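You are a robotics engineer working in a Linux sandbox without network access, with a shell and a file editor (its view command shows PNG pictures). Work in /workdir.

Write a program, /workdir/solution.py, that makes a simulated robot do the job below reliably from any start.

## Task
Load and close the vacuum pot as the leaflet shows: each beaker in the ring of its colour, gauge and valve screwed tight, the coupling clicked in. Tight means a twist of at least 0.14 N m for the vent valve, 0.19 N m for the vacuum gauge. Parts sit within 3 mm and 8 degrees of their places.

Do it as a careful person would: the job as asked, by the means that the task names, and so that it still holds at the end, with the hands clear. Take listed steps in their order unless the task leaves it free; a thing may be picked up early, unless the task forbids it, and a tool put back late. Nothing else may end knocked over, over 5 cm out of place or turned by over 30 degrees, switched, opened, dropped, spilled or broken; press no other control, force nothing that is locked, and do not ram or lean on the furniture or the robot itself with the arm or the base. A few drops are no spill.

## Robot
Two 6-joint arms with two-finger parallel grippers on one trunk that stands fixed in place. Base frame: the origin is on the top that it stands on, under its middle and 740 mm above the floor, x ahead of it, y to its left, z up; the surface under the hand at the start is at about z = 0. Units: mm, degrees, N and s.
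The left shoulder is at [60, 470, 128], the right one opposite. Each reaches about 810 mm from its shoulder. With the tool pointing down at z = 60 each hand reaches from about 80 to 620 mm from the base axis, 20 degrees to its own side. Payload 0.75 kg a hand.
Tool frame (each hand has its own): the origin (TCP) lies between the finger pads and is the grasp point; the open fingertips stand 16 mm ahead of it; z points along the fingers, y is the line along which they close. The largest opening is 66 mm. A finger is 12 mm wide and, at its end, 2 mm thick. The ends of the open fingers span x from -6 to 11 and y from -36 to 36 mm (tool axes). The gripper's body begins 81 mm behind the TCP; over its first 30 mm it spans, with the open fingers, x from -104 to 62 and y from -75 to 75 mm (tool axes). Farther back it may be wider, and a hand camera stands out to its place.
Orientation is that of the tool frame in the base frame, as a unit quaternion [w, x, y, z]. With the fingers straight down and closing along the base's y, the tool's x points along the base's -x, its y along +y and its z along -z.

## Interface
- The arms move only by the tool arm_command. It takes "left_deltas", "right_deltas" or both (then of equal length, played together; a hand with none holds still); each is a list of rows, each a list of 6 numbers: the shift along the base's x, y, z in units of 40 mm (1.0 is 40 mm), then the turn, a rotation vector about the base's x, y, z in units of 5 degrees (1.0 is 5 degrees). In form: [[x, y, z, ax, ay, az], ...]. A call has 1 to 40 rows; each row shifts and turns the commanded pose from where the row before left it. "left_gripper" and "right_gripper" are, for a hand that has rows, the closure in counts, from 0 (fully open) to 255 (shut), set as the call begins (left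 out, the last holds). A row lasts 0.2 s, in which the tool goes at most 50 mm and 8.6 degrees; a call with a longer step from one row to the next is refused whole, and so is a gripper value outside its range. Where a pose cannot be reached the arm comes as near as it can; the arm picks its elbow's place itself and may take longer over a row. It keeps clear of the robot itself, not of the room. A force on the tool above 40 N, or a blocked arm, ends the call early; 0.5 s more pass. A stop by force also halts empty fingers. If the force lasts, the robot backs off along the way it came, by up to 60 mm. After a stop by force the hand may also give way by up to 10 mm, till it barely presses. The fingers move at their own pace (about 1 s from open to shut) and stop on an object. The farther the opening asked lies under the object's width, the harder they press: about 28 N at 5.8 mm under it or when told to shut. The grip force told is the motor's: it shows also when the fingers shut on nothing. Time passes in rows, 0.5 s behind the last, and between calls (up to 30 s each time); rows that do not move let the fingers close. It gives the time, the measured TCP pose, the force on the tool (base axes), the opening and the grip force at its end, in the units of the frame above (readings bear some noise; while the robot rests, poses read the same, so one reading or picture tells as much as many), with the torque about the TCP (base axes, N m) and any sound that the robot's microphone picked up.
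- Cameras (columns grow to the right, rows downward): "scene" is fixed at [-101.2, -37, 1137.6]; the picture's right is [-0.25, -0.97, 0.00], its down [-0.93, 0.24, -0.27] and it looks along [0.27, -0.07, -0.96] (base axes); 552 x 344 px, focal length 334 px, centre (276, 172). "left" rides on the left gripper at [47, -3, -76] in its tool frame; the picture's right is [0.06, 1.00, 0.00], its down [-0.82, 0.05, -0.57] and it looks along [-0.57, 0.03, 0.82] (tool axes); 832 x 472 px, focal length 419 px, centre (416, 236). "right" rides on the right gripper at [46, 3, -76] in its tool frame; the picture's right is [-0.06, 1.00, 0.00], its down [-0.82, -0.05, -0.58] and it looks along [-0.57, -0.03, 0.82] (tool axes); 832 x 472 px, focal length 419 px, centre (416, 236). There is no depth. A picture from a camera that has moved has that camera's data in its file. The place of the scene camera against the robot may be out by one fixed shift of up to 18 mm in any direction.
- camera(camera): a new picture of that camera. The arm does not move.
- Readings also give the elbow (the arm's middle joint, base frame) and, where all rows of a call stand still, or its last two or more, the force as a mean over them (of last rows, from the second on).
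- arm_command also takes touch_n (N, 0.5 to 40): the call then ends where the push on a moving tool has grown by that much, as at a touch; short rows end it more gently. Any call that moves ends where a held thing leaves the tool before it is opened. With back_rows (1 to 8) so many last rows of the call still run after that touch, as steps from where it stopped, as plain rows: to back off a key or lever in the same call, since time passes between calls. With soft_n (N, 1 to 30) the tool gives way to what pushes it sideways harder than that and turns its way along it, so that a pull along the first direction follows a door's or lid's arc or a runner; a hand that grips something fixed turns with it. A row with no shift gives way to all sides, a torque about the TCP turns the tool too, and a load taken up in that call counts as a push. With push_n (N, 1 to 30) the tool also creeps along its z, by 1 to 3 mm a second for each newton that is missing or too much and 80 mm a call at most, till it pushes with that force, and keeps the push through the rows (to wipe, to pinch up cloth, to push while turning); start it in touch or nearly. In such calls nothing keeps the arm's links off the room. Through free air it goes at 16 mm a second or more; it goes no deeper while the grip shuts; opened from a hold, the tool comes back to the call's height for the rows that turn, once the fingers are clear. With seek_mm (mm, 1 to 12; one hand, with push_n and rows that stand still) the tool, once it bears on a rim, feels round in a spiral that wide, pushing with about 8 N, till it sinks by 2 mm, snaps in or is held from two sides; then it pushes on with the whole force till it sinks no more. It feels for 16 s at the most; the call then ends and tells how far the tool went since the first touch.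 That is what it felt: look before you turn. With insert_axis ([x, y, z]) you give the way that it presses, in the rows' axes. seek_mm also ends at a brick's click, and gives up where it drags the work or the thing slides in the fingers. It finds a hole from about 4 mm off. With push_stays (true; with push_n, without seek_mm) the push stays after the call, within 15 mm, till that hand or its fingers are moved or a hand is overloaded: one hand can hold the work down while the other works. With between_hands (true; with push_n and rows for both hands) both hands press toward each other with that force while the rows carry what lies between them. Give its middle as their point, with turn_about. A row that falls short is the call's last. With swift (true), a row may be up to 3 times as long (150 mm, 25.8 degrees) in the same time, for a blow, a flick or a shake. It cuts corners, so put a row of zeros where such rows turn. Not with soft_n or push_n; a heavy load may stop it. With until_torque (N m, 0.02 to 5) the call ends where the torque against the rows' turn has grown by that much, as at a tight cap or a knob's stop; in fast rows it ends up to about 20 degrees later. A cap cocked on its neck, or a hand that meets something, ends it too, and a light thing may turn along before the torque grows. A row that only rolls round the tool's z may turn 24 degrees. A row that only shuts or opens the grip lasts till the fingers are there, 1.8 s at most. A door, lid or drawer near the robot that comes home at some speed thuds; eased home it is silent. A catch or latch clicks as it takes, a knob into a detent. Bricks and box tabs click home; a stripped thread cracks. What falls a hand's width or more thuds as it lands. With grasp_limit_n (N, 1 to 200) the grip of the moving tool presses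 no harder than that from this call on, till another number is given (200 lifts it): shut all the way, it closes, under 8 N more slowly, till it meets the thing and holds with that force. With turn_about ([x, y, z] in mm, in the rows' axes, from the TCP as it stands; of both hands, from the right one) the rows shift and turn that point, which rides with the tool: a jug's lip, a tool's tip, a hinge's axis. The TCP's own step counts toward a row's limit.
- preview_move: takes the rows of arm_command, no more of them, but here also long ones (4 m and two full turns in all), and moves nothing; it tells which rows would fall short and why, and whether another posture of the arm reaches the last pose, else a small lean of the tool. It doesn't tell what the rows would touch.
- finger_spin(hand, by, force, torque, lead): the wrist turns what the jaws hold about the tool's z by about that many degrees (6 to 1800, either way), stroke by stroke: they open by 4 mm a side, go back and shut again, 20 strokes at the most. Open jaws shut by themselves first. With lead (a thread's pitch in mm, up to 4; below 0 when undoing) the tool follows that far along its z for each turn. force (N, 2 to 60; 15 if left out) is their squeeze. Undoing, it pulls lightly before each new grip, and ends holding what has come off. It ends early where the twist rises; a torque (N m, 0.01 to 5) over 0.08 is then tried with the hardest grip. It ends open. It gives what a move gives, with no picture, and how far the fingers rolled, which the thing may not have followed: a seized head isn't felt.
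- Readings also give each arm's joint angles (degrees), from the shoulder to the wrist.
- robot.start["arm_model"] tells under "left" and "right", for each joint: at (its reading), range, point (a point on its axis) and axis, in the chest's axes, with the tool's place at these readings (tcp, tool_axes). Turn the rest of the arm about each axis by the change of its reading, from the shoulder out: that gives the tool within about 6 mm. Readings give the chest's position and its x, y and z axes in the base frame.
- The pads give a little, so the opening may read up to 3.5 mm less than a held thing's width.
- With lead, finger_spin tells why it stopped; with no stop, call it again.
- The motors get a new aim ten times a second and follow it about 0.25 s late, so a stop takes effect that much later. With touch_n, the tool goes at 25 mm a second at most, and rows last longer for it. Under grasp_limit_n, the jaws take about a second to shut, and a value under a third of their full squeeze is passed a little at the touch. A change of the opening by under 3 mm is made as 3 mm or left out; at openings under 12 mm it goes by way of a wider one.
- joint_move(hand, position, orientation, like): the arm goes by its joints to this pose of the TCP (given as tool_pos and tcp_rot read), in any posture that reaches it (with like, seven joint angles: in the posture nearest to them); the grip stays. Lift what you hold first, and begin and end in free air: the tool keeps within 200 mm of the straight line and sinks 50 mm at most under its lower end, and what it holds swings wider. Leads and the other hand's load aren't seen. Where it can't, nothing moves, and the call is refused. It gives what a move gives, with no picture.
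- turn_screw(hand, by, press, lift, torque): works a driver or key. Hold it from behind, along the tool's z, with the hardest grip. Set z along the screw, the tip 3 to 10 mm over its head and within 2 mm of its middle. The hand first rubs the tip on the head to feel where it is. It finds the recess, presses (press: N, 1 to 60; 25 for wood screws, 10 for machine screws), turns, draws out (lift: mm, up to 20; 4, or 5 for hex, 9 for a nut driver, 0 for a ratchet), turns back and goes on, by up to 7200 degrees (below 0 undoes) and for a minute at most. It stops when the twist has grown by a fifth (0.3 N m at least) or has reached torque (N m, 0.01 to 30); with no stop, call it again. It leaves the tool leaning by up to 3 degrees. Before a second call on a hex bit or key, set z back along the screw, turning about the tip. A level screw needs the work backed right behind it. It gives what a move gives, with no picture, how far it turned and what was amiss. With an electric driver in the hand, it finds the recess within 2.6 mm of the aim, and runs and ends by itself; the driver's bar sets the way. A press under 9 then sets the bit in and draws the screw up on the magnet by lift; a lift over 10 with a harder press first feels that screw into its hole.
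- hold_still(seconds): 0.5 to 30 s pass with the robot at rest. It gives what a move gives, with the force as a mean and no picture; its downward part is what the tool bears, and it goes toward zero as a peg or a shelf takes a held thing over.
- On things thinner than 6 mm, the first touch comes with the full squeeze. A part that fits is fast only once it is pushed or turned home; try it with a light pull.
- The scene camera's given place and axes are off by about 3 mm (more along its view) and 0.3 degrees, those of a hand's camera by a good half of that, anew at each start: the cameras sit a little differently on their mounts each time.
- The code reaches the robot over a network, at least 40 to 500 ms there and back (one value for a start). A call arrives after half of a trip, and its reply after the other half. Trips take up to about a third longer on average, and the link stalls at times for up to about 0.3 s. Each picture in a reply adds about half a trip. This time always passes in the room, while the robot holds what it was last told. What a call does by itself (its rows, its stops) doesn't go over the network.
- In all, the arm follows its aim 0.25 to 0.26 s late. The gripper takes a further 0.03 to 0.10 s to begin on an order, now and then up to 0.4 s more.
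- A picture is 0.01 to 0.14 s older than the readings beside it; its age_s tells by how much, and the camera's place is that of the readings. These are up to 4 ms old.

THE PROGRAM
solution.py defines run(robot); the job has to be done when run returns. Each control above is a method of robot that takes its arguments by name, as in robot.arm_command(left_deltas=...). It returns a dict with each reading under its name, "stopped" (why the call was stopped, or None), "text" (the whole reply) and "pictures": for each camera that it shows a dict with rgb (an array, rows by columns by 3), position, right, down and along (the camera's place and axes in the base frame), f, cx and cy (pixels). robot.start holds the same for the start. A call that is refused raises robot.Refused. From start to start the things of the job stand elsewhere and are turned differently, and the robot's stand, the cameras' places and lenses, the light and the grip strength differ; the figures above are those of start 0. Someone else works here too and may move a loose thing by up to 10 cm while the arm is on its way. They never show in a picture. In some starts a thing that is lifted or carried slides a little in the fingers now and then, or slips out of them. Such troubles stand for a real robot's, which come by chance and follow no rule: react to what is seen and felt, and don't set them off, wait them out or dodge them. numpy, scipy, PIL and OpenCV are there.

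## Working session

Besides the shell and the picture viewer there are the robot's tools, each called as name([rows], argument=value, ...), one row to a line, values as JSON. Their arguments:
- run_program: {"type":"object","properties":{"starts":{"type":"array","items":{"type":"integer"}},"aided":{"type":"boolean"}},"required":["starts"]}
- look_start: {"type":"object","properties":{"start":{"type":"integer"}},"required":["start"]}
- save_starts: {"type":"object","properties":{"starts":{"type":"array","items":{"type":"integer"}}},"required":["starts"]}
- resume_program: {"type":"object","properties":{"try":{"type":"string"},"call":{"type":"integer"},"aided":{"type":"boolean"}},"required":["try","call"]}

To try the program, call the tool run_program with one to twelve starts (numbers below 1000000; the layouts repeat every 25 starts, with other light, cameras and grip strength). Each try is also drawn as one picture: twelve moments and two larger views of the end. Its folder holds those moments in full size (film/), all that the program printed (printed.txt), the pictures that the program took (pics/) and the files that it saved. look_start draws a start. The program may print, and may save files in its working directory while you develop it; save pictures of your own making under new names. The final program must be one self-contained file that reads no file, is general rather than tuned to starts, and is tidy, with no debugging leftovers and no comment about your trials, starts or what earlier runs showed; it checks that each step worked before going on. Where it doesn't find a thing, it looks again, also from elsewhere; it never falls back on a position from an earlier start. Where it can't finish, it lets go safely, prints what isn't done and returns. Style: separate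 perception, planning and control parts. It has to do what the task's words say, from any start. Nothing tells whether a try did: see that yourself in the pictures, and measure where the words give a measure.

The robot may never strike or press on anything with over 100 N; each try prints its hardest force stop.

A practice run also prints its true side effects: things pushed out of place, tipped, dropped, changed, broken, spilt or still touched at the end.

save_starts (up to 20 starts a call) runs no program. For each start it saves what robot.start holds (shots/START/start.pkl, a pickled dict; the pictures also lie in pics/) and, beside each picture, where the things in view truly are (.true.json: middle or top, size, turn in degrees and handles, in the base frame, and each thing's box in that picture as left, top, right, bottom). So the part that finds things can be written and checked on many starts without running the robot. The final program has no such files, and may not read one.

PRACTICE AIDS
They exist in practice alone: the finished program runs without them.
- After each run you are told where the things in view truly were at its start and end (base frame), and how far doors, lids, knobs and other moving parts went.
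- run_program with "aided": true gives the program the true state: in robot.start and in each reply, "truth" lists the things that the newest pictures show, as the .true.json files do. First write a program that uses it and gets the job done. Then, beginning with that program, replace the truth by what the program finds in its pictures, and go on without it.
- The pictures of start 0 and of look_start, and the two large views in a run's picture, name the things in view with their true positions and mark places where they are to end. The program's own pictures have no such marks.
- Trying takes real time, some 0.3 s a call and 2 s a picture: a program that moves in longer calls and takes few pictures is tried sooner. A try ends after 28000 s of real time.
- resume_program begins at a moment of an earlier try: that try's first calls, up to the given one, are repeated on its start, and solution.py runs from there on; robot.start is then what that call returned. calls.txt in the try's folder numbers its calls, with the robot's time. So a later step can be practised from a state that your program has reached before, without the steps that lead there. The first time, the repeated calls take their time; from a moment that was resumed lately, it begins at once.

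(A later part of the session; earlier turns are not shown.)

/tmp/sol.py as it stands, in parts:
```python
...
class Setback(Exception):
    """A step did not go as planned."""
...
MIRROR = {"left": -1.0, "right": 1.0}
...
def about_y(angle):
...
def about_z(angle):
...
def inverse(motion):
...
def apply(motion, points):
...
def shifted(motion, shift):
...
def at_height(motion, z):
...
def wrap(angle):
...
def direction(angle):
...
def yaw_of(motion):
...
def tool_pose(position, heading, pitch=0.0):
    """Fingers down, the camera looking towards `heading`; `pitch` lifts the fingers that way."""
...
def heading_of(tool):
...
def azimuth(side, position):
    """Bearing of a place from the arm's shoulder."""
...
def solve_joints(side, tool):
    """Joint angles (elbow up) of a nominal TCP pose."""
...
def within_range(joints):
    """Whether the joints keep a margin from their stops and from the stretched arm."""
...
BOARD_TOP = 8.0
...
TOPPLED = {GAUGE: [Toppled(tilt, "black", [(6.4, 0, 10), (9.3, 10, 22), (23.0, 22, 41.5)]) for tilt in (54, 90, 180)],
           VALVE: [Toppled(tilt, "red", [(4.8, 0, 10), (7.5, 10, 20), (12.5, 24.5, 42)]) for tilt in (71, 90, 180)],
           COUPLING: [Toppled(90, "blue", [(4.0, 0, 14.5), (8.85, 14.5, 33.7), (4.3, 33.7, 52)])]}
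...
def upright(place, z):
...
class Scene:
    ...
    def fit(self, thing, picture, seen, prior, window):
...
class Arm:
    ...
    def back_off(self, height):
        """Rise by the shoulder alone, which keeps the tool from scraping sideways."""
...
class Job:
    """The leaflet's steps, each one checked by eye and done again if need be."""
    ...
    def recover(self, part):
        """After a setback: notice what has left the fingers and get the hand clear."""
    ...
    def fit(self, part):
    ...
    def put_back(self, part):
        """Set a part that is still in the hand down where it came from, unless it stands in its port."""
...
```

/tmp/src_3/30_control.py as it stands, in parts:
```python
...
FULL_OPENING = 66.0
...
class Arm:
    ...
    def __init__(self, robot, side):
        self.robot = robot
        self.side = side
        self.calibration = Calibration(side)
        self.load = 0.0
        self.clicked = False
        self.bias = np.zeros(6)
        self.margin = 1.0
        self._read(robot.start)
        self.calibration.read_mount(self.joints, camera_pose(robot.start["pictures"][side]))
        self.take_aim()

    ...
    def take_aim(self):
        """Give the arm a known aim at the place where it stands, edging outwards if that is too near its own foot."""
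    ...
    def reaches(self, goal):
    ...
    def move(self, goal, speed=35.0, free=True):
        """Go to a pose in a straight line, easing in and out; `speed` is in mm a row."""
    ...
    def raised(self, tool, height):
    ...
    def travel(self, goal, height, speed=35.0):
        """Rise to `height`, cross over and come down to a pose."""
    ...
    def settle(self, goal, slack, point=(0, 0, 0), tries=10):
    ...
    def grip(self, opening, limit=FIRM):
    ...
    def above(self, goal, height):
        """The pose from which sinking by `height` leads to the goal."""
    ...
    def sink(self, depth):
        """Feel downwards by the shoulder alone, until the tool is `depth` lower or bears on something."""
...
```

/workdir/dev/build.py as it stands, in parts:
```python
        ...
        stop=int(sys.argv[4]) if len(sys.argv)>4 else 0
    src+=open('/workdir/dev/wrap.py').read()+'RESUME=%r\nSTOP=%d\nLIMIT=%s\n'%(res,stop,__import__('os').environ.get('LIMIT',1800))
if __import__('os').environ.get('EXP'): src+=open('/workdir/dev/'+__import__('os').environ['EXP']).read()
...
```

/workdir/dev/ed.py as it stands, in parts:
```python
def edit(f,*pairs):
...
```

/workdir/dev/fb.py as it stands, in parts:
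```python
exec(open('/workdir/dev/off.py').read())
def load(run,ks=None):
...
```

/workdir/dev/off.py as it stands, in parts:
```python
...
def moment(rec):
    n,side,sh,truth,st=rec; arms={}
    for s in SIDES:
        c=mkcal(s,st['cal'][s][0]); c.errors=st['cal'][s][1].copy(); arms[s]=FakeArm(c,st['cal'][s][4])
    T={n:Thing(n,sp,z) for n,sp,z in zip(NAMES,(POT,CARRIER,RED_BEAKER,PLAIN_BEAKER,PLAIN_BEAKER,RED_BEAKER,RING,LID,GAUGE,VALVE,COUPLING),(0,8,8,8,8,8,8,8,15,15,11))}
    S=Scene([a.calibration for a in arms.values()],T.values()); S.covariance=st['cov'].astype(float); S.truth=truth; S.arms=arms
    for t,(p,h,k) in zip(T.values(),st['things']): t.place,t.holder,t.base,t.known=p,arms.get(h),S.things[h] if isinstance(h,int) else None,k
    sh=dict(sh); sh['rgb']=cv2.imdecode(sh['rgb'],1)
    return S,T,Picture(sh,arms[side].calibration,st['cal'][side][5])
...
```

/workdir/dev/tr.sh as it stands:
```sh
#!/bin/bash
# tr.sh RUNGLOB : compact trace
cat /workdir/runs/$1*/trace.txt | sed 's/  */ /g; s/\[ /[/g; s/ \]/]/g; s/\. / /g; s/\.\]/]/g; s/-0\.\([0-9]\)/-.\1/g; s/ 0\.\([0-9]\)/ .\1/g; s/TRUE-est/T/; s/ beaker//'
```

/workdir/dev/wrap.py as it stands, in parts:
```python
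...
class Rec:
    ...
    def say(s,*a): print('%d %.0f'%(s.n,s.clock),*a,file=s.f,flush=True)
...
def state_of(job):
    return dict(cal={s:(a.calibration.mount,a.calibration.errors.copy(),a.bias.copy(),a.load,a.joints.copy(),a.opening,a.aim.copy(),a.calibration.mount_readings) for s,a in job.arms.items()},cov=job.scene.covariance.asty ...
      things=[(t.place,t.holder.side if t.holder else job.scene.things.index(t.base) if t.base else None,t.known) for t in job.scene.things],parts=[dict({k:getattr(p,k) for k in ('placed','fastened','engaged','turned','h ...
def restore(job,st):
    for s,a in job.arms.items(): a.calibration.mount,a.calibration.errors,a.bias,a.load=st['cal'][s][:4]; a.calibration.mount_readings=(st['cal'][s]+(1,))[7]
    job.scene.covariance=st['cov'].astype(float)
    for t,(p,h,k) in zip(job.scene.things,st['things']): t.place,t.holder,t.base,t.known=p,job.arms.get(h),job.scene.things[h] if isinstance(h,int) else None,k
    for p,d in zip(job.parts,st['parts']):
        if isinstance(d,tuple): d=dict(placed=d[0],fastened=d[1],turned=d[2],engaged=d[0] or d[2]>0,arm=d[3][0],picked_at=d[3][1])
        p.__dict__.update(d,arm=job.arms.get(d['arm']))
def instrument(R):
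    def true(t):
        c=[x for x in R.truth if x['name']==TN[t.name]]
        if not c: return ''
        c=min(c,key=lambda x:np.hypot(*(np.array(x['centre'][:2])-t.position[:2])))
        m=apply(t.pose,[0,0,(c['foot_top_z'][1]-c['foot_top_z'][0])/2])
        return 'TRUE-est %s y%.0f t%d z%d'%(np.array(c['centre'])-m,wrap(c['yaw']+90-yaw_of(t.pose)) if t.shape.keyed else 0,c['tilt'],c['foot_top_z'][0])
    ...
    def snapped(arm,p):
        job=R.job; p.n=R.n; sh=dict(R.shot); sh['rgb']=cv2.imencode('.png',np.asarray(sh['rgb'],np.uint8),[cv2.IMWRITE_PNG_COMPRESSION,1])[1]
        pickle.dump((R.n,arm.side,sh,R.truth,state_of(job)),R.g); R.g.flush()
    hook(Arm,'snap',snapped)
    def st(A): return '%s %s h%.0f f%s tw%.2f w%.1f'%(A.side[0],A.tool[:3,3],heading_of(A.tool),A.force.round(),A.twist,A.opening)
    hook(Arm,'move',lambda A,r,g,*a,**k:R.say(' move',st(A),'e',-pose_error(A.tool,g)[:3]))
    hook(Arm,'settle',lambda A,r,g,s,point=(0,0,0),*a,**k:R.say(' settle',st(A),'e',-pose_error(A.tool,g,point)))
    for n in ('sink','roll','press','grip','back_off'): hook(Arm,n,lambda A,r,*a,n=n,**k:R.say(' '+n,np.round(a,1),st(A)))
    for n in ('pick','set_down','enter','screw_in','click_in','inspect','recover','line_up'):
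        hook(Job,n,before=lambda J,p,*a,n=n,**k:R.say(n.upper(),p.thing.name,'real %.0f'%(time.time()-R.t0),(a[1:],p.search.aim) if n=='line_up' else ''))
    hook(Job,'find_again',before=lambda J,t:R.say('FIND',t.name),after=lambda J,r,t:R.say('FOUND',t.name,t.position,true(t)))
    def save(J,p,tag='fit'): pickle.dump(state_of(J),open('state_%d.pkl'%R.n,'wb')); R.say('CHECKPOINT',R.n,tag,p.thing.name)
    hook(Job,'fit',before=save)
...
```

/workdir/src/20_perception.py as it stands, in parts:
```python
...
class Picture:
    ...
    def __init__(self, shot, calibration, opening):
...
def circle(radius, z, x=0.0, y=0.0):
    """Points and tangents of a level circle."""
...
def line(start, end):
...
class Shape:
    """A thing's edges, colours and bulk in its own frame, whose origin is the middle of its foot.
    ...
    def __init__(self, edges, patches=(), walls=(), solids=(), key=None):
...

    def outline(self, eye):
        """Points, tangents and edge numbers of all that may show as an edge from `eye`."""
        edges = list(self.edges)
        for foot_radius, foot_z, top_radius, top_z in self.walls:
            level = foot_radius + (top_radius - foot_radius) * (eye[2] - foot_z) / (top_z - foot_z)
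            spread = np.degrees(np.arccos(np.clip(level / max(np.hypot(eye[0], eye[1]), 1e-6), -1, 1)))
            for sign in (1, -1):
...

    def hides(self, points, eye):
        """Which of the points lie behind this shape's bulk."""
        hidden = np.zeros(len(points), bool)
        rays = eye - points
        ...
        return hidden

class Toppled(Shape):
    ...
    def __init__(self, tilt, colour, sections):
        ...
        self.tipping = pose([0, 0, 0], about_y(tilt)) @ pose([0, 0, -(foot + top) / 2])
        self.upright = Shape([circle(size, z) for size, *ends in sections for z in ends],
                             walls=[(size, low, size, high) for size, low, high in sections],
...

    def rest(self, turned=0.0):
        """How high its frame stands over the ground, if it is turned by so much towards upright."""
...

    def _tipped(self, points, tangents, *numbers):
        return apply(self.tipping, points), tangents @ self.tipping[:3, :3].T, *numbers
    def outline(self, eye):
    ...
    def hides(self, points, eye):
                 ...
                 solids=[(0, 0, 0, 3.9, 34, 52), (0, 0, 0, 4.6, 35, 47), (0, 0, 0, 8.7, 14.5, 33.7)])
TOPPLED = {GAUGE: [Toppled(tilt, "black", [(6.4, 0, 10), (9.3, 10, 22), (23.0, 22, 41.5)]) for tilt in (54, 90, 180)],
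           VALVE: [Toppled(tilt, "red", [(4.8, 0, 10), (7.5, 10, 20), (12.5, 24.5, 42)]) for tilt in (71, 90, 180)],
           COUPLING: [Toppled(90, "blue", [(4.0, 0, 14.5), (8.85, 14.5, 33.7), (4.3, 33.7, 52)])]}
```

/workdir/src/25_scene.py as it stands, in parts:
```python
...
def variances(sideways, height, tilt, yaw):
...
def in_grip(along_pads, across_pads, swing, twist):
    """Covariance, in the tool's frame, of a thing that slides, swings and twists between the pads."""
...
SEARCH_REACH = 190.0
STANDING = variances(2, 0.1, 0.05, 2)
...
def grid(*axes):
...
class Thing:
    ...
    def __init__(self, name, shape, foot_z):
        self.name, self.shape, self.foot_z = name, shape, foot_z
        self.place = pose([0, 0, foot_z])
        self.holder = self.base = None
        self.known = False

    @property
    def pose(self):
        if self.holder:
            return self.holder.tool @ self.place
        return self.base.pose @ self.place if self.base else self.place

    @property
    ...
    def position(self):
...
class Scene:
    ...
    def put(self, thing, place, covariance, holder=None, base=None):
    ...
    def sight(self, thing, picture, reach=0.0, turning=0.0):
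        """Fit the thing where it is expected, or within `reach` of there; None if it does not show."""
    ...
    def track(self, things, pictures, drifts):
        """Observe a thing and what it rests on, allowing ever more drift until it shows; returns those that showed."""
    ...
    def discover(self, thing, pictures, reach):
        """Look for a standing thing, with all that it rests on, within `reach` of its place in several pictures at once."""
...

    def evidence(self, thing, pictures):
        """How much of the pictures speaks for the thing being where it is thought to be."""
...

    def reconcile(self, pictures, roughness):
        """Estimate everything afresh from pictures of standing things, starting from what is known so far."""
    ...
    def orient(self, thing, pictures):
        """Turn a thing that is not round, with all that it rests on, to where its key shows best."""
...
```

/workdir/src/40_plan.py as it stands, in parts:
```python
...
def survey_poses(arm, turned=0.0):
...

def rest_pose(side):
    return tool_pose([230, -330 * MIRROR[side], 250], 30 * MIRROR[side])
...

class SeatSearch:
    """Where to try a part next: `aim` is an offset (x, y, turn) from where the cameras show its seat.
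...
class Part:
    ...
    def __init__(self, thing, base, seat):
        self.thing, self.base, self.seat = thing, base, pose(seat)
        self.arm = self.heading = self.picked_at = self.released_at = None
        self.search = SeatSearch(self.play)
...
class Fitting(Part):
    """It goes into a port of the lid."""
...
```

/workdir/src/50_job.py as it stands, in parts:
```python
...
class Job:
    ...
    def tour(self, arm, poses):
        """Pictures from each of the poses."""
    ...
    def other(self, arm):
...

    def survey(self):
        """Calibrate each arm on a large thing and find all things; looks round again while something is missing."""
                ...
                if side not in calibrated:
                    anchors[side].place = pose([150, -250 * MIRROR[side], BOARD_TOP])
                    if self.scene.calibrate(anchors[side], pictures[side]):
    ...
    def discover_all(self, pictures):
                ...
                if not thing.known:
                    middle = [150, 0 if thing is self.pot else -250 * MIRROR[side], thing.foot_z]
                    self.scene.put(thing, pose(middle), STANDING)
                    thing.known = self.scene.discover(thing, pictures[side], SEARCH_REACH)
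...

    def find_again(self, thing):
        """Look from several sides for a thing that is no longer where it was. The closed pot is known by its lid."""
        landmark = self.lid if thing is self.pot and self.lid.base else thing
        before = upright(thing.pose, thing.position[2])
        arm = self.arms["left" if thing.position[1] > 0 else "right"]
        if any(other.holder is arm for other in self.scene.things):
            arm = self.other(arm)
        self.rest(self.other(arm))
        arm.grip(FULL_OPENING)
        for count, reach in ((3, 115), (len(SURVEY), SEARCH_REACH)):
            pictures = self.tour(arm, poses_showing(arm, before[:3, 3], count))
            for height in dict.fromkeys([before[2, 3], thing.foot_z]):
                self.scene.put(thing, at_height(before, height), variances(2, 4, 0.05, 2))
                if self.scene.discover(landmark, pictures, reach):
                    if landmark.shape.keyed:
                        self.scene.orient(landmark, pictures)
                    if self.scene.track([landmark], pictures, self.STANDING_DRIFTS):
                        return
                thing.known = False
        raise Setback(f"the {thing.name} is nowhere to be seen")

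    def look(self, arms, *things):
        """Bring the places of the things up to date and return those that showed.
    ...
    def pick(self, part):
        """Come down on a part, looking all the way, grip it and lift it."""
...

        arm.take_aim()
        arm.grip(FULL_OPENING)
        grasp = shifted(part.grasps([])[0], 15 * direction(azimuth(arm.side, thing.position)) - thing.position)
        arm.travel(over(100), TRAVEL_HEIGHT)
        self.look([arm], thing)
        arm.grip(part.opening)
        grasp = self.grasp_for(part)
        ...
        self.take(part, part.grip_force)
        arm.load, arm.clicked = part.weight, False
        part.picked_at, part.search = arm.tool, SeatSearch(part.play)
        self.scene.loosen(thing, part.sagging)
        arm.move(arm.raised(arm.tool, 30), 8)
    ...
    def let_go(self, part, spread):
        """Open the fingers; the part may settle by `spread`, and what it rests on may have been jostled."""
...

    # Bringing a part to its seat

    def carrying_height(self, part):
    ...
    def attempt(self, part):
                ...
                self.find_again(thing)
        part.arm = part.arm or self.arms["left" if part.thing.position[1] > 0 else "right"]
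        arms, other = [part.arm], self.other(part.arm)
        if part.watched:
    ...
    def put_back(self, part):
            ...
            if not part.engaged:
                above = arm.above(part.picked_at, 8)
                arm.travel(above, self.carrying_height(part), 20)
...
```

View /workdir/pics/v.png

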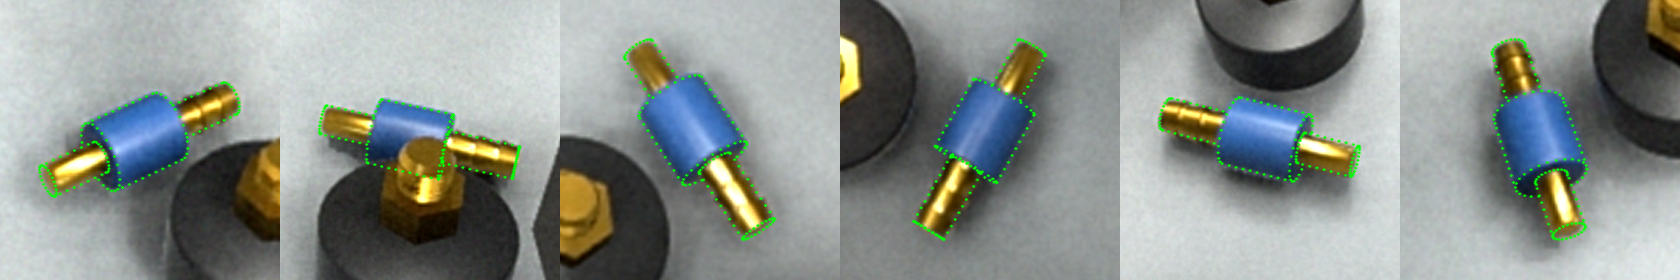

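```bash
cd /workdir && cat > /tmp/e.py <<'E'
exec(open('/workdir/dev/ed.py').read())
edit('src/20_perception.py',('        self.upright = Shape([circle(size','    def rest('),'''        stems = [section for section in sections if section[0] < radius]
        rims = [(radius, foot), (radius, top)] + [(size, low if low < foot else high) for size, low, high in stems]
        self.upright = Shape([circle(size - 0.3, z) for size, z in rims],
                             walls=[(size, low, size, high) for size, low, high in sections],
                             solids=[(0, 0, 0, size - 0.3, low, high) for size, low, high in sections])
        points, tangents, numbers = self.outline(np.array([100.0, 0.0, 300.0]))
        body = circle(0.7 * radius, (top - foot) / 2) if tilt == 180 else circle(5, radius / 2)
        brass = np.vstack([line((0, 0, low), (0, 0, high))[0] for _, low, high in stems])
        super().__init__([(points[numbers == number], tangents[numbers == number]) for number in np.unique(numbers)],
                         [(colour, body[0]), ("brass", apply(self.tipping, brass))])
        self.keyed = tilt < 180

''',('    def _tipped','    def hides(self, points, eye):\n        return self.upright'),'''    def outline(self, eye):
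        points, tangents, numbers = self.upright.outline(apply(inverse(self.tipping), eye))
        return apply(self.tipping, points), tangents @ self.tipping[:3, :3].T, numbers

''',"(6.4, 0, 10), (9.3, 10, 22), (23.0, 22, 41.5)","(6.3, 0, 10), (9.3, 10, 22), (23.0, 22, 41.5)","(4.8, 0, 10), (7.5, 10, 20)","(4.7, 0, 10), (7.9, 10, 20)","(4.0, 0, 14.5)","(3.6, 0, 14.5)")
E
python /tmp/e.py; export OMP_NUM_THREADS=1; python dev/fb.py 052 053 054 | cut -c1-200 | grep -v "^      [01]"
```

```text
052 gauge [([95.0, -266.0, 29.0], 180, -87.0)]
     54 [ 110.8  -275.38   31.76] -25 ev 29 4s
     180 [  98.23 -268.97   17.71] 0 ev 505 2s
   -> [  98.86 -269.27   17.91] -0 0 [1 1 1 1 0 0 1 1]
052 valve [([35.0, -191.0, 36.0], 0, -93.0)]
     0 [  39.11 -193.54   15.24] 0 ev 187 1s
   -> [  39.27 -193.6    15.  ] 0 0 [1 1 1 0 0 0 1 1]
052 coupling [([120.0, -299.0, 17.0], 90, -63.0)]
     90 [ 125.44 -301.79   17.48] -153 ev 215 1s
   -> [ 125.67 -301.66   17.14] -154 0 [1 1 1 1 0 0 1 1]
053 gauge [([35.0, -267.0, 36.0], 0, -93.0)]
     0 [  39.4  -269.47   15.26] -0 ev 462 2s
     180 [  44.62 -276.83    6.2 ] 0 ev 26 2s
   -> [  39.39 -269.62   15.2 ] 0 0 [1 1 1 1 0 0 1 1]
053 valve [([-48.0, -166.0, 13.0], 90, -92.0)]
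     71 [ -30.09 -170.74   21.1 ] -6 ev 46 1s
     90 [ -31.08 -169.12   12.16] -3 ev 133 1s
   -> [ -30.56 -169.01   12.81] -3 1 [1 0 0 0 0 0 1 1]
053 coupling [([137.0, -280.0, -731.0], 90, -80.0)]
   -> [ -43.61 -168.6    12.4 ] -3 0 [0 0 0 0 0 0 0 0]
054 gauge [([35.0, -266.0, 36.0], 0, -93.0)]
     0 [  38.8  -268.65   14.97] -0 ev 450 2s
   -> [  38.81 -268.61   15.26] 0 0 [1 1 1 1 0 0 1 1]
054 valve [([33.0, -82.0, 11.0], 71, -47.0)]
     71 [ 37.68 -95.84  15.04] -95 ev 128 2s
     90 [ 38.36 -94.51  11.21] -96 ev 30 1s
     90 [ 38.36 -94.51  11.21] 84 ev 30 2s
   -> [ 37.48 -95.97  15.13] -95 0 [0 0 1 0 1 0 1 0]
054 coupling [([-294.0, -454.0, -731.0], 90, -32.0)]
```

```bash
cd /workdir && cat > /tmp/e.py <<'E'
exec(open('/workdir/dev/ed.py').read())
edit('src/25_scene.py','''        self.name, self.shape, self.foot_z = name, shape, foot_z
''','''        self.name, self.shape, self.foot_z = name, shape, foot_z
        self.postures = [shape] + TOPPLED.get(shape, [])
''','''    @property
    def stack(self):''','''    @property
    def toppled(self):
        return self.shape is not self.postures[0]

    @property
    def stack(self):''',
('    def evidence(self','    def reconcile(self'),'''    def recognise(self, thing, landmark, pictures, around, reach):
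        """Find a thing within `reach` of a pose, at that height or on the ground and in any posture, by a landmark on it."""
        guesses = [(thing.shape, around[2, 3]), (thing.postures[0], thing.foot_z)]
        guesses += [(shape, BOARD_TOP / 2 + shape.rest()) for shape in thing.postures[1:]]
        best = 0.0, thing.shape, around
        for thing.shape, height in guesses:
            self.put(thing, at_height(around, height), variances(2, 4, 1.5 if thing.toppled else 0.05, 2))
            if self.discover(landmark, pictures, reach):
                for thing.place in [thing.place] + [thing.place @ pose([0, 0, 0], about_z(180))] * thing.toppled:
                    merit = sum(sighting.merit for sighting in (self.sight(landmark, picture) for picture in pictures) if sighting)
                    if merit > max(best[0], 0.3 * landmark.shape.size):
                        best = merit, thing.shape, thing.place
        merit, thing.shape, place = best
        self.put(thing, place, variances(1.5, 1, 1.5 if thing.toppled else 0.05, 2))
        if merit and landmark.shape.key:
            self.orient(landmark, pictures)
        thing.known = merit > 0
        return thing.known

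''')
edit('src/30_control.py','''        self.load = 0.0
''','''        self.load, self.picked_at = 0.0, None
''')
edit('src/40_plan.py','self.arm = self.heading = self.picked_at = self.released_at = None','self.arm = self.heading = self.released_at = None',
'''def rest_pose(side):''','''def half_middle(side):
    return np.array([150, -250 * MIRROR[side], 0.0])


def rest_pose(side):''',
'''class SeatSearch:''','''def hand_room(tool, things):
    """How near the gripper's body and the roots of its fingers come to other things."""
    points = apply(tool, np.vstack([grid([-104, -60, -20, 20, 62], [-75, -37, 0, 37, 75], -81), grid([-26, 28], [-45, 45], -50)]))
    return min(np.maximum(np.linalg.norm((points - thing.position)[:, :2], axis=1) - thing.shape.radius,
                          points[:, 2] - thing.position[2] - thing.shape.height).min() for thing in things)


class SeatSearch:''')
open('/workdir/src/40_plan.py','a').write('''

class Fallen(Part):
    """A fitting that has toppled. Gripped with the hand leaning one way and put down with it leaning the other, it
    comes a quarter turn nearer to upright. Where there is no room for that, it is first just moved."""

    TAKING_PITCH, STEEPEST_PITCH = -30.0, 66.0
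    slack = (2.0, 1.0, 1.0, 8.0)
    unsteady = in_grip(0.8, 0.5, 2.0, 1.0)
    sagging = Fitting.sagging

    def __init__(self, fitting, obstacles):
        super().__init__(fitting.thing, fitting.base, [0, 0, 0])
        self.arm, self.obstacles = fitting.arm, obstacles
        self.width, self.weight = fitting.width, fitting.weight
        self.opening = min(fitting.width + 18, FULL_OPENING)

    def grasp_at(self, heading, pitch):
        """The pads take the widest section, as deeply as the ground lets their tips."""
        drop = self.thing.shape.rest() - 2.5 - 6 * np.sin(np.radians(abs(pitch)))
        depth = max(16 - drop / np.cos(np.radians(pitch)), 0)
        return tool_pose(self.thing.position, heading, pitch) @ pose([-2.5, 0, -depth])

    def grasps(self, neighbours):
        if self.thing.shape.keyed:
            headings = [yaw_of(self.thing.pose), yaw_of(self.thing.pose) + 180]
        else:
            headings = azimuth(self.arm.side, self.thing.position) + np.array([0, 40, -40, 80, -80, 120, -120, 160])
        turning = [(heading, self.TAKING_PITCH) for heading in (headings[:1] if self.thing.shape.keyed else headings)]
        moving = [(heading, pitch) for pitch in (0, -15, 15, 30, -30) for heading in headings]
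        tools = (self.grasp_at(*way) for way in turning + moving)
        return [tool for tool in tools if hand_room(tool, self.obstacles) > 6
                and self.arm.reaches(tool) and self.arm.reaches(shifted(tool, [0, 0, 100]))]

    def gripped(self):
        """One that stands on its head has no front, so it is given the hand's."""
        if self.thing.shape.keyed:
            return super().gripped()
        return super().gripped() @ pose([0, 0, 0], about_z(heading_of(self.arm.tool) - yaw_of(self.thing.pose)))

    def setting(self):
        """How far it can be turned as it is held, and the tool pose that sets it down so in the free middle of the table."""
        shape = self.thing.shape
        for turned, heading in itertools.product((min(shape.tilt, 90), 0), (180, 150, 120, 90)):
            spot = half_middle(self.arm.side) + [60, 0, BOARD_TOP + shape.rest(turned)]
            tool = pose(spot, about_z(heading * MIRROR[self.arm.side]) @ about_y(-turned)) @ inverse(self.thing.place)
            if -tool[2, 2] > np.cos(np.radians(self.STEEPEST_PITCH)) and self.arm.reaches(tool):
                return turned, tool
        raise Setback(f"the {self.thing.name} cannot be set down")
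''')
edit('src/50_job.py',"pose([150, -250 * MIRROR[side], BOARD_TOP])","pose(half_middle(side) + [0, 0, BOARD_TOP])",
'''                    middle = [150, 0 if thing is self.pot else -250 * MIRROR[side], thing.foot_z]
''','''                    middle = half_middle(side) * [1, thing is not self.pot, 0] + [0, 0, thing.foot_z]
''',
'''    def survey(self):''','''    def nearer_arm(self, thing):
        return self.arms["left" if thing.position[1] > 0 else "right"]

    def survey(self):''',
('    def find_again(','    def look(self'),'''    def find_again(self, thing):
        """Look round for a thing that is no longer where it was, then farther afield. The closed pot is known by its lid."""
        landmark = self.lid if thing is self.pot and self.lid.base else thing
        before, near = upright(thing.pose, thing.position[2]), self.nearer_arm(thing)
        if any(other.holder is near for other in self.scene.things):
            near = self.other(near)
        for arm, turned in ((near, 0), (near, 15), (self.other(near), 15)):
            if any(other.holder is arm for other in self.scene.things):
                break
            self.rest(self.other(arm))
            arm.grip(FULL_OPENING)
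            pictures = self.tour(arm, survey_poses(arm, turned))
            around = at_height(pose(half_middle(arm.side)), before[2, 3]) if turned and thing is not self.pot else before
            if (self.scene.recognise(thing, landmark, pictures, around, SEARCH_REACH + 50 if turned else 130)
                    and self.scene.track([landmark], pictures, self.STANDING_DRIFTS)):
                return
        thing.place, thing.known = before, False
        raise Setback(f"the {thing.name} is nowhere to be seen")

''',
'''        arm.take_aim()
        arm.grip(FULL_OPENING)
        grasp = shifted(part.grasps([])[0], 15 * direction(azimuth(arm.side, thing.position)) - thing.position)
''','''        arm.take_aim()
        arm.grip(FULL_OPENING)
        if not part.grasps([]):
            raise Setback(f"there is no room to grip the {thing.name}")
        grasp = shifted(part.grasps([])[0], 15 * direction(azimuth(arm.side, thing.position)) - thing.position)
''','''        arm.load, arm.clicked = part.weight, False
        part.picked_at, part.search = arm.tool, SeatSearch(part.play)
''','''        arm.load, arm.picked_at, arm.clicked = part.weight, arm.tool, False
        part.search = SeatSearch(part.play)
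''','arm.above(part.picked_at, 8)','arm.above(arm.picked_at, 8)',
'''    # Bringing a part to its seat
''','''    def stand_up(self, fitting):
        """Turn a toppled fitting towards upright, put it down and see how it stands."""
        thing = fitting.thing
        arm = fitting.arm = thing.holder or self.nearer_arm(thing)
        part = Fallen(fitting, [other for other in self.scene.things if other.known and other is not thing])
        self.rest(self.other(arm))
        if thing.holder is None:
            self.pick(part)
        goal = part.setting()[1]
        arm.travel(tool_pose([*goal[:2, 3], 100], heading_of(goal)), 100, 25)
        self.look([arm], thing)
        turned, goal = part.setting()
        arm.move(arm.raised(goal, 40), 25)
        arm.move(arm.above(goal, 5), 12)
        arm.settle(arm.above(goal, 5), part.slack, thing.place[:3, 3])
        arm.sink(arm.tool[2, 3] - goal[2, 3] + 0.3)
        self.let_go(part, STANDING)
        if turned == thing.shape.tilt:
            thing.shape, thing.place = thing.postures[0], thing.place @ thing.shape.tipping
        thing.known = False
        arm.move(arm.raised(arm.tool, 70), 15)
        self.find_again(thing)

    # Bringing a part to its seat
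''','''        part.arm = part.arm or self.arms["left" if part.thing.position[1] > 0 else "right"]
''','''        for _ in range(5):
            if part.thing.toppled:
                self.stand_up(part)
        if part.thing.toppled:
            raise Setback(f"the {part.thing.name} does not stay upright")
        part.arm = part.arm or self.nearer_arm(part.thing)
''')
edit('dev/wrap.py',"t.known) for t in job.scene.things],parts","t.known) for t in job.scene.things],postures=[t.postures.index(t.shape) for t in job.scene.things],parts",
"    for p,d in zip(job.parts,st['parts']):","    for t,i in zip(job.scene.things,st.get('postures',[])): t.shape=t.postures[i]\n    for p,d in zip(job.parts,st['parts']):",
"('pick','set_down',","('pick','stand_up','set_down',",
"        m=apply(t.pose,[0,0,(c","        if t.toppled: return 'TRUE-est %s t%d z%d'%(np.array(c['centre'])-apply(t.pose@t.shape.tipping,[0,0,c['size'][2]/2]),c['tilt'],c['foot_top_z'][0])\n        m=apply(t.pose,[0,0,(c",
"R.say('FOUND',t.name,t.position,true(t))","R.say('FOUND',t.name,t.position,getattr(t.shape,'tilt',0),'%.0f'%yaw_of(t.pose),true(t))")
edit('dev/off.py',"    sh=dict(sh); sh['rgb']=cv2.imdecode","    for t,i in zip(T.values(),st.get('postures',[])): t.shape=t.postures[i]\n    sh=dict(sh); sh['rgb']=cv2.imdecode")
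E
python /tmp/e.py; cat > /tmp/t.py <<'E'
exec(open('/workdir/dev/off.py').read())
for h in (180,150,120,90):
    for p in (-30,0,30,60):
        T=tool_pose([210,-250,35],h,p); q=solve_joints('right',T); print(h,p,q.round(),within_range(q), apply(T,[0,0,-200]).round())
E
python /tmp/t.py
```

```text
180 -30 [ 77.  -6. 145. -45.  44. -69.] True [ 110. -250.  208.]
180 0 [  56.   -4.  135.    0.   49. -124.] True [ 210. -250.  235.]
180 30 [  41.   10.  122.   20.   72. -149.] True [ 310. -250.  208.]
180 60 [  34.   29.  111.   29.   95. -158.] True [ 383. -250.  135.]
150 -30 [ 77.   2. 134. -34.  58. -51.] True [ 123. -200.  208.]
150 0 [ 56.  -4. 135.   0.  49. -94.] True [ 210. -250.  235.]
150 30 [  36.    4.  131.   31.   62. -134.] True [ 297. -300.  208.]
150 60 [  24.   21.  126.   45.   82. -153.] True [ 360. -337.  135.]
120 -30 [ 72.   9. 125. -23.  69. -35.] True [ 160. -163.  208.]
120 0 [ 56.  -4. 135.   0.  49. -64.] True [ 210. -250.  235.]
120 30 [  34.   -4.  142.   42.   48. -117.] True [ 260. -337.  208.]
120 60 [  17.   12.  143.   65.   68. -154.] True [ 297. -400.  135.]
90 -30 [ 65.  13. 118. -13.  77. -19.] True [ 210. -150.  208.]
90 0 [ 56.  -4. 135.   0.  49. -34.] True [ 210. -250.  235.]
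90 30 [ 39. -12. 151.  49.  31. -92.] True [ 210. -350.  208.]
90 60 [  17.    3.  161.   98.   57. -162.] True [ 210. -423.  135.]
```

```bash
cd /workdir && cat > dev/x_fall.py <<'E'

def experiment(job,R,cases):
    arm=job.arms['right']; job.rest(job.arms['left'])
    for idx,(x,y,z,h,p),full in cases:
        part=job.parts[idx]; part.arm=arm
        for _ in range(3):
            try: job.pick(part); break
            except Setback: job.recover(part)
        home=arm.picked_at
        with contextlib.suppress(Setback): arm.travel(tool_pose([x,y,z],h,p),z,25)
        job.let_go(part,STANDING); part.thing.known=False; arm.grip(66); arm.back_off(20)
        if full: job.fit(part); continue
        for _ in range(4):
            try:
                if not part.thing.known: job.find_again(part.thing)
                if not part.thing.toppled: break
                job.stand_up(part)
            except Setback: job.recover(part)
        if not part.thing.toppled and part.thing.known:
            job.pick(part); job.put_back(part) if len(cases)==1 else (setattr(arm,'picked_at',tool_pose([250,-380+40*(idx-6),arm.picked_at[2,3]],heading_of(arm.picked_at),-15*(idx==8))),job.put_back(part)); arm.back_off(30)
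    R.say('DONE')
def _run(self): experiment(self,self.arms['right'].robot,CASES)
Job.run=_run
CASES=[(8,(150,-250,80,80,15),0)]
E
EXP=x_fall.py python dev/build.py dev 051_start126 619
```

```text
(no output)
```

resume_program(try="runs/051_start126", call=619, aided=true)

```text
start 126: the program ran to its end; ended at 1015 s after 217 calls; force stops 0; side effects: none; picture: runs/055_start126/film.png
truly, at the start (base frame, mm): vacuum pot middle [185.0, -24.0, 37.0], turned -87.0 degrees; beaker carrier middle [80.0, 187.0, 37.0], turned -90.0 degrees; red resin beaker middle [236.0, -311.0, 34.0], turned -90.0 degrees; red resin beaker middle [236.0, -239.0, 34.0], turned -90.0 degrees; grey resin beaker middle [164.0, -239.0, 34.0], turned -90.0 degrees; white resin beaker middle [164.0, -311.0, 34.0], turned -90.0 degrees; sealing ring middle [200.0, -275.0, 14.0], turned -90.0 degrees; acrylic lid middle [219.0, 304.0, 30.0], turned -90.0 degrees; vacuum gauge middle [35.0, -265.0, 36.0], turned -90.0 degrees; vent valve middle [35.0, -190.0, 36.0], turned -90.0 degrees; hose coupling middle [35.0, -340.0, 37.0], turned -90.0 degrees; vacuum pot leaflet middle [443.0, -22.0, 133.0], turned -88.0 degrees; vacuum lid board middle [158.0, 255.0, 4.0], turned -90.0 degrees; beaker board middle [150.0, -275.0, 13.0], turned -90.0 degrees
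truly, at the end (base frame, mm): vacuum pot middle [185.0, -24.0, 37.0], turned -87.0 degrees; beaker carrier middle [185.0, -24.0, 37.0], turned -87.0 degrees; red resin beaker middle [156.0, -55.0, 38.0], turned -82.0 degrees; red resin beaker middle [214.0, 8.0, 38.0], turned -94.0 degrees; grey resin beaker middle [217.0, -52.0, 38.0], turned -11.0 degrees; white resin beaker middle [154.0, 6.0, 38.0], turned -7.0 degrees; sealing ring middle [186.0, -25.0, 75.0], turned -86.0 degrees; acrylic lid middle [185.0, -23.0, 90.0], turned -87.0 degrees; vacuum gauge middle [35.0, -265.0, 36.0], turned -90.0 degrees; vent valve middle [204.0, -244.0, 29.0], turned -166.0 degrees; hose coupling middle [35.0, -340.0, 37.0], turned -90.0 degrees; beaker board middle [150.0, -275.0, 13.0], turned -90.0 degrees; vacuum lid board middle [158.0, 255.0, 4.0], turned -90.0 degrees; vacuum pot leaflet middle [443.0, -22.0, 133.0], turned -88.0 degrees
The vacuum pot is loaded and closed.
```

```bash
cd /workdir && dev/tr.sh 055 | sed -n '/FIND/,$p' | grep -v "NONE" | awk '/FIND/{f=1} /FOUND/{f=0} !(f && /move|obs|grip/)' | cut -c1-150 | head -90
```

```text
646 728 FIND vent valve
674 768 FOUND vent valve [138.8 -270.2 22.9] 71 -112 T [-4.2 3.4 -.1] t71 z-2
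674 768 STAND_UP vent valve real 66 
674 768 PICK vent valve real 66 
676 782 grip [66] r [223.1 -251.1 215.6] h-170 f[-1 -2 -1] tw-.03 w65.9
677 788 move r [145.4 -253.8 195.5] h68 f[4 11 3] tw0.07 w65.9 e [0.1 .1 .5]
678 790 move r [145.6 -253.9 127.3] h68 f[1 2 7] tw-.01 w65.9 e [0.4 0 .8]
680 791 obs vent valve r #680 sup .69 n110 s1 [138.8 -270.2 23] tilt .5 T [-4.2 3.4 -.1] t71 z-2
681 792 grip [42.5] r [145.7 -254.4 127.2] h68 f[-1 2 -1] tw0.02 w42.9
683 793 move r [139.9 -266.6 71.4] h68 f[1 2 6] tw0.04 w42.9 e [0.1 1.3 -.1]
685 794 obs vent valve r #685 sup .69 n106 s3 [139 -270.2 23] tilt .3 T [-4.3 3.4 -.1] t71 z-2
685 794 settle r [140.1 -267.1 71.1] h68 f[-3 -5 -2] tw0.03 w42.9 e [0.1 .7 -.4 -.1 .1 .4]
686 796 move r [139.7 -267.3 27] h68 f[1 2 7] tw-.09 w42.9 e [-.2 .6 .5]
688 797 obs vent valve r #688 sup .77 n91 s9 [138.9 -270.2 23.2] tilt .4 T [-4.2 3.4 -.2] t71 z-2
688 797 settle r [139.4 -267.7 26.9] h68 f[-2 -4 -3] tw0.06 w42.9 e [-.4 .2 .2 -.1 -0 0]
689 799 grip [0 200] r [139.6 -267.4 27.1] h68 f[-1 -4 1] tw0.06 w24.2
690 801 move r [139.6 -268.2 55.6] h68 f[0 -1 -10] tw0.03 w24.2 e [0 -.8 -1.5]
691 803 move r [139.4 -269.6 99.3] h68 f[1 1 -10] tw-.02 w24.2 e [-.2 -1.4 -.7]
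692 806 move r [212.6 -248.9 99.9] h-0 f[-6 -9 -3] tw-.03 w24.2 e [-.3 1 -.1]
694 807 obs vent valve H r #694 sup .76 n55 s0 [209.9 -248.9 96.2] tilt .4 T [-4.5 4 -.3] t72 z71
695 809 move r [212.1 -249 67.6] h0 f[0 2 6] tw0.02 w24.2 e [-.7 .7 .8]
696 811 move r [214.8 -248 32.7] h0 f[2 2 5] tw-.04 w24.2 e [1 .2 .9]
696 811 settle r [214.8 -248 32.7] h0 f[2 2 5] tw-.04 w24.2 e [1.1 .2 .9 -0 -.1 -0]
704 818 sink [6.3] r [213.6 -249.8 26.8] h0 f[-5 -6 10] tw0.06 w24.2
705 819 grip [42.5] r [213.2 -250.5 24.3] h0 f[0 2 -4] tw0.02 w42.1
706 821 move r [213.6 -250.1 93.5] h0 f[0 0 -9] tw0.01 w42.1 e [0.4 .4 -.8]
706 821 FIND vent valve
734 858 FOUND vent valve [210.9 -248.8 22.5] 71 179 T [-4.5 4 .3] t72 z-3
734 858 STAND_UP vent valve real 147 
734 858 PICK vent valve real 147 
736 873 grip [66] r [224.2 -251.7 216.4] h-170 f[0 1 0] tw-.02 w65.9
737 875 move r [215.3 -236.2 196.3] h179 f[2 9 3] tw-.13 w65.9 e [0.6 .1 1.3]
738 877 move r [216.4 -234.1 127] h179 f[-2 1 7] tw-.18 w65.9 e [1.8 2.2 1.4]
740 878 obs vent valve r #740 sup .79 n121 s2 [210.5 -248.9 22.5] tilt .8 T [-4.1 4.2 .3] t72 z-3
741 879 grip [42.5] r [217.7 -234 127.6] h179 f[0 -3 -2] tw-.04 w42.1
743 880 move r [207.4 -247.4 71.3] h179 f[0 1 7] tw-.23 w42.1 e [1.6 1.4 .7]
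745 881 obs vent valve r #745 sup .79 n118 s0 [210.3 -248.8 22.5] tilt .9 T [-3.9 4 .3] t72 z-3
746 882 settle r [206.6 -248.2 70.9] h178 f[1 3 -1] tw0.01 w42.1 e [0.9 .4 .2 .1 -.1 -.3]
747 884 move r [206.1 -249.6 26.9] h178 f[-1 2 6] tw-.22 w42.1 e [0.5 -.9 1.2]
749 885 obs vent valve r #749 sup .72 n118 s0 [210.2 -248.7 22.5] tilt .9 T [-3.8 4 .3] t72 z-3
753 890 settle r [205.6 -248.9 25] h179 f[2 5 -6] tw0.04 w42.1 e [0.1 -.3 -.6 -.4 -.2 .1]
754 891 grip [0 200] r [205.4 -249 25] h179 f[0 2 0] tw0.13 w24.2
755 893 move r [204.5 -249 53.8] h179 f[-1 -1 -11] tw0.21 w24.2 e [-.8 -0 -1.2]
756 897 move r [211.1 -249.7 100.3] h-179 f[-0 1 -9] tw0.00 w24.2 e [0.2 .4 .3]
758 898 obs vent valve H r #758 sup .70 n81 s0 [214.3 -248.7 95.9] tilt 28.6 T [-4.6 3.5 .2] t42 z61
759 901 move r [210.8 -249.1 88.1] h-179 f[-11 -7 -0] tw-.03 w24.2 e [-.2 1.1 1.3]
760 903 move r [211.8 -249.1 53.8] h-179 f[3 2 5] tw0.04 w24.2 e [-.5 .1 2]
761 904 settle r [212 -248.8 51.8] h-179 f[3 2 5] tw0.16 w24.2 e [-.3 .4 0 .3 -.1 -.2]
769 911 sink [5.4] r [210.4 -248.9 46.5] h-180 f[-3 -5 12] tw0.00 w24.2
770 912 grip [42.5] r [210.3 -249 46.1] h-180 f[-0 -1 -2] tw0.03 w42.1
771 915 move r [209.7 -249.2 116.1] h180 f[-1 -1 -8] tw-.10 w42.1 e [-.6 -.3 0]
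771 915 FIND vent valve
800 960 FOUND vent valve [209 -248.6 7.9] 0 179 T [-5 3.6 .1] y0 t0 z8
800 960 PICK vent valve real 254 
802 976 grip [66] r [224.3 -249.9 216.6] h-170 f[-1 1 0] tw-.02 w65.9
803 982 move r [217.4 -236.3 194.9] h56 f[-4 -8 -6] tw0.10 w65.9 e [0 -.2 -.1]
804 983 move r [217.1 -236.7 145.9] h56 f[1 1 6] tw0.03 w65.9 e [-.3 -.6 -0]
806 984 obs vent valve r #806 sup .86 n90 s0 [208.9 -248.6 7.8] tilt .0 T [-4.9 3.6 .2] y0 t0 z8
807 986 grip [44] r [217 -236.9 145.5] h56 f[1 3 0] tw-.04 w44.1
809 987 move r [208.3 -249.6 90.9] h56 f[1 1 6] tw0.09 w44.1 e [-.7 -1.1 0]
811 988 obs vent valve r #811 sup .80 n92 s3 [208.9 -248.6 7.9] tilt .0 T [-4.9 3.6 .1] y0 t0 z8
812 989 settle r [208.4 -249.2 90.4] h56 f[-0 -0 1] tw0.02 w44.1 e [-.5 -.6 -.5 .1 .1 -.1]
813 991 move r [209.3 -248.3 46.2] h56 f[2 1 6] tw-.03 w44.1 e [0.4 .3 .2]
815 992 obs vent valve r #815 sup .79 n92 s4 [208.9 -248.8 8] tilt .0 T [-4.9 3.8 -0] y0 t0 z8
815 992 settle r [209 -248.6 46] h56 f[3 4 1] tw-.07 w44.1 e [0.1 .2 -.1 -0 -.2 .1]
816 993 grip [0 200] r [209.2 -248.2 45.9] h56 f[4 5 1] tw-.07 w24.6
817 996 move r [208.5 -250 74.9] h57 f[-1 -0 -10] tw0.03 w24.6 e [-.7 -1.9 -1]
818 997 move r [210 -245 53.6] h56 f[2 2 6] tw0.05 w24.6 e [-.5 1.2 -.5]
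821 1000 settle r [210 -246.7 53.7] h56 f[5 9 -2] tw0.04 w24.6 e [-.5 -.4 -.4 -.1 .1 -.6]
831 1008 sink [10] r [208.7 -247.8 45.9] h56 f[-6 -8 13] tw0.02 w24.6
832 1010 grip [36] r [208.6 -248.3 43.7] h56 f[2 3 -6] tw-.04 w36.3
834 1011 back_off [30] r [212.4 -241.9 72.6] h56 f[-0 2 -7] tw0.04 w36.3
834 1011 DONE
835 1013 move r [210.4 -239.8 194.3] h56 f[0 0 -9] tw0.02 w36.3 e [-2 2.1 -.7]
836 1015 move r [229.1 -329 249.6] h30 f[-0 2 -8] tw0.05 w36.3 e [-.9 1 -.4]
836 1015 END real 292 cpu 48
```

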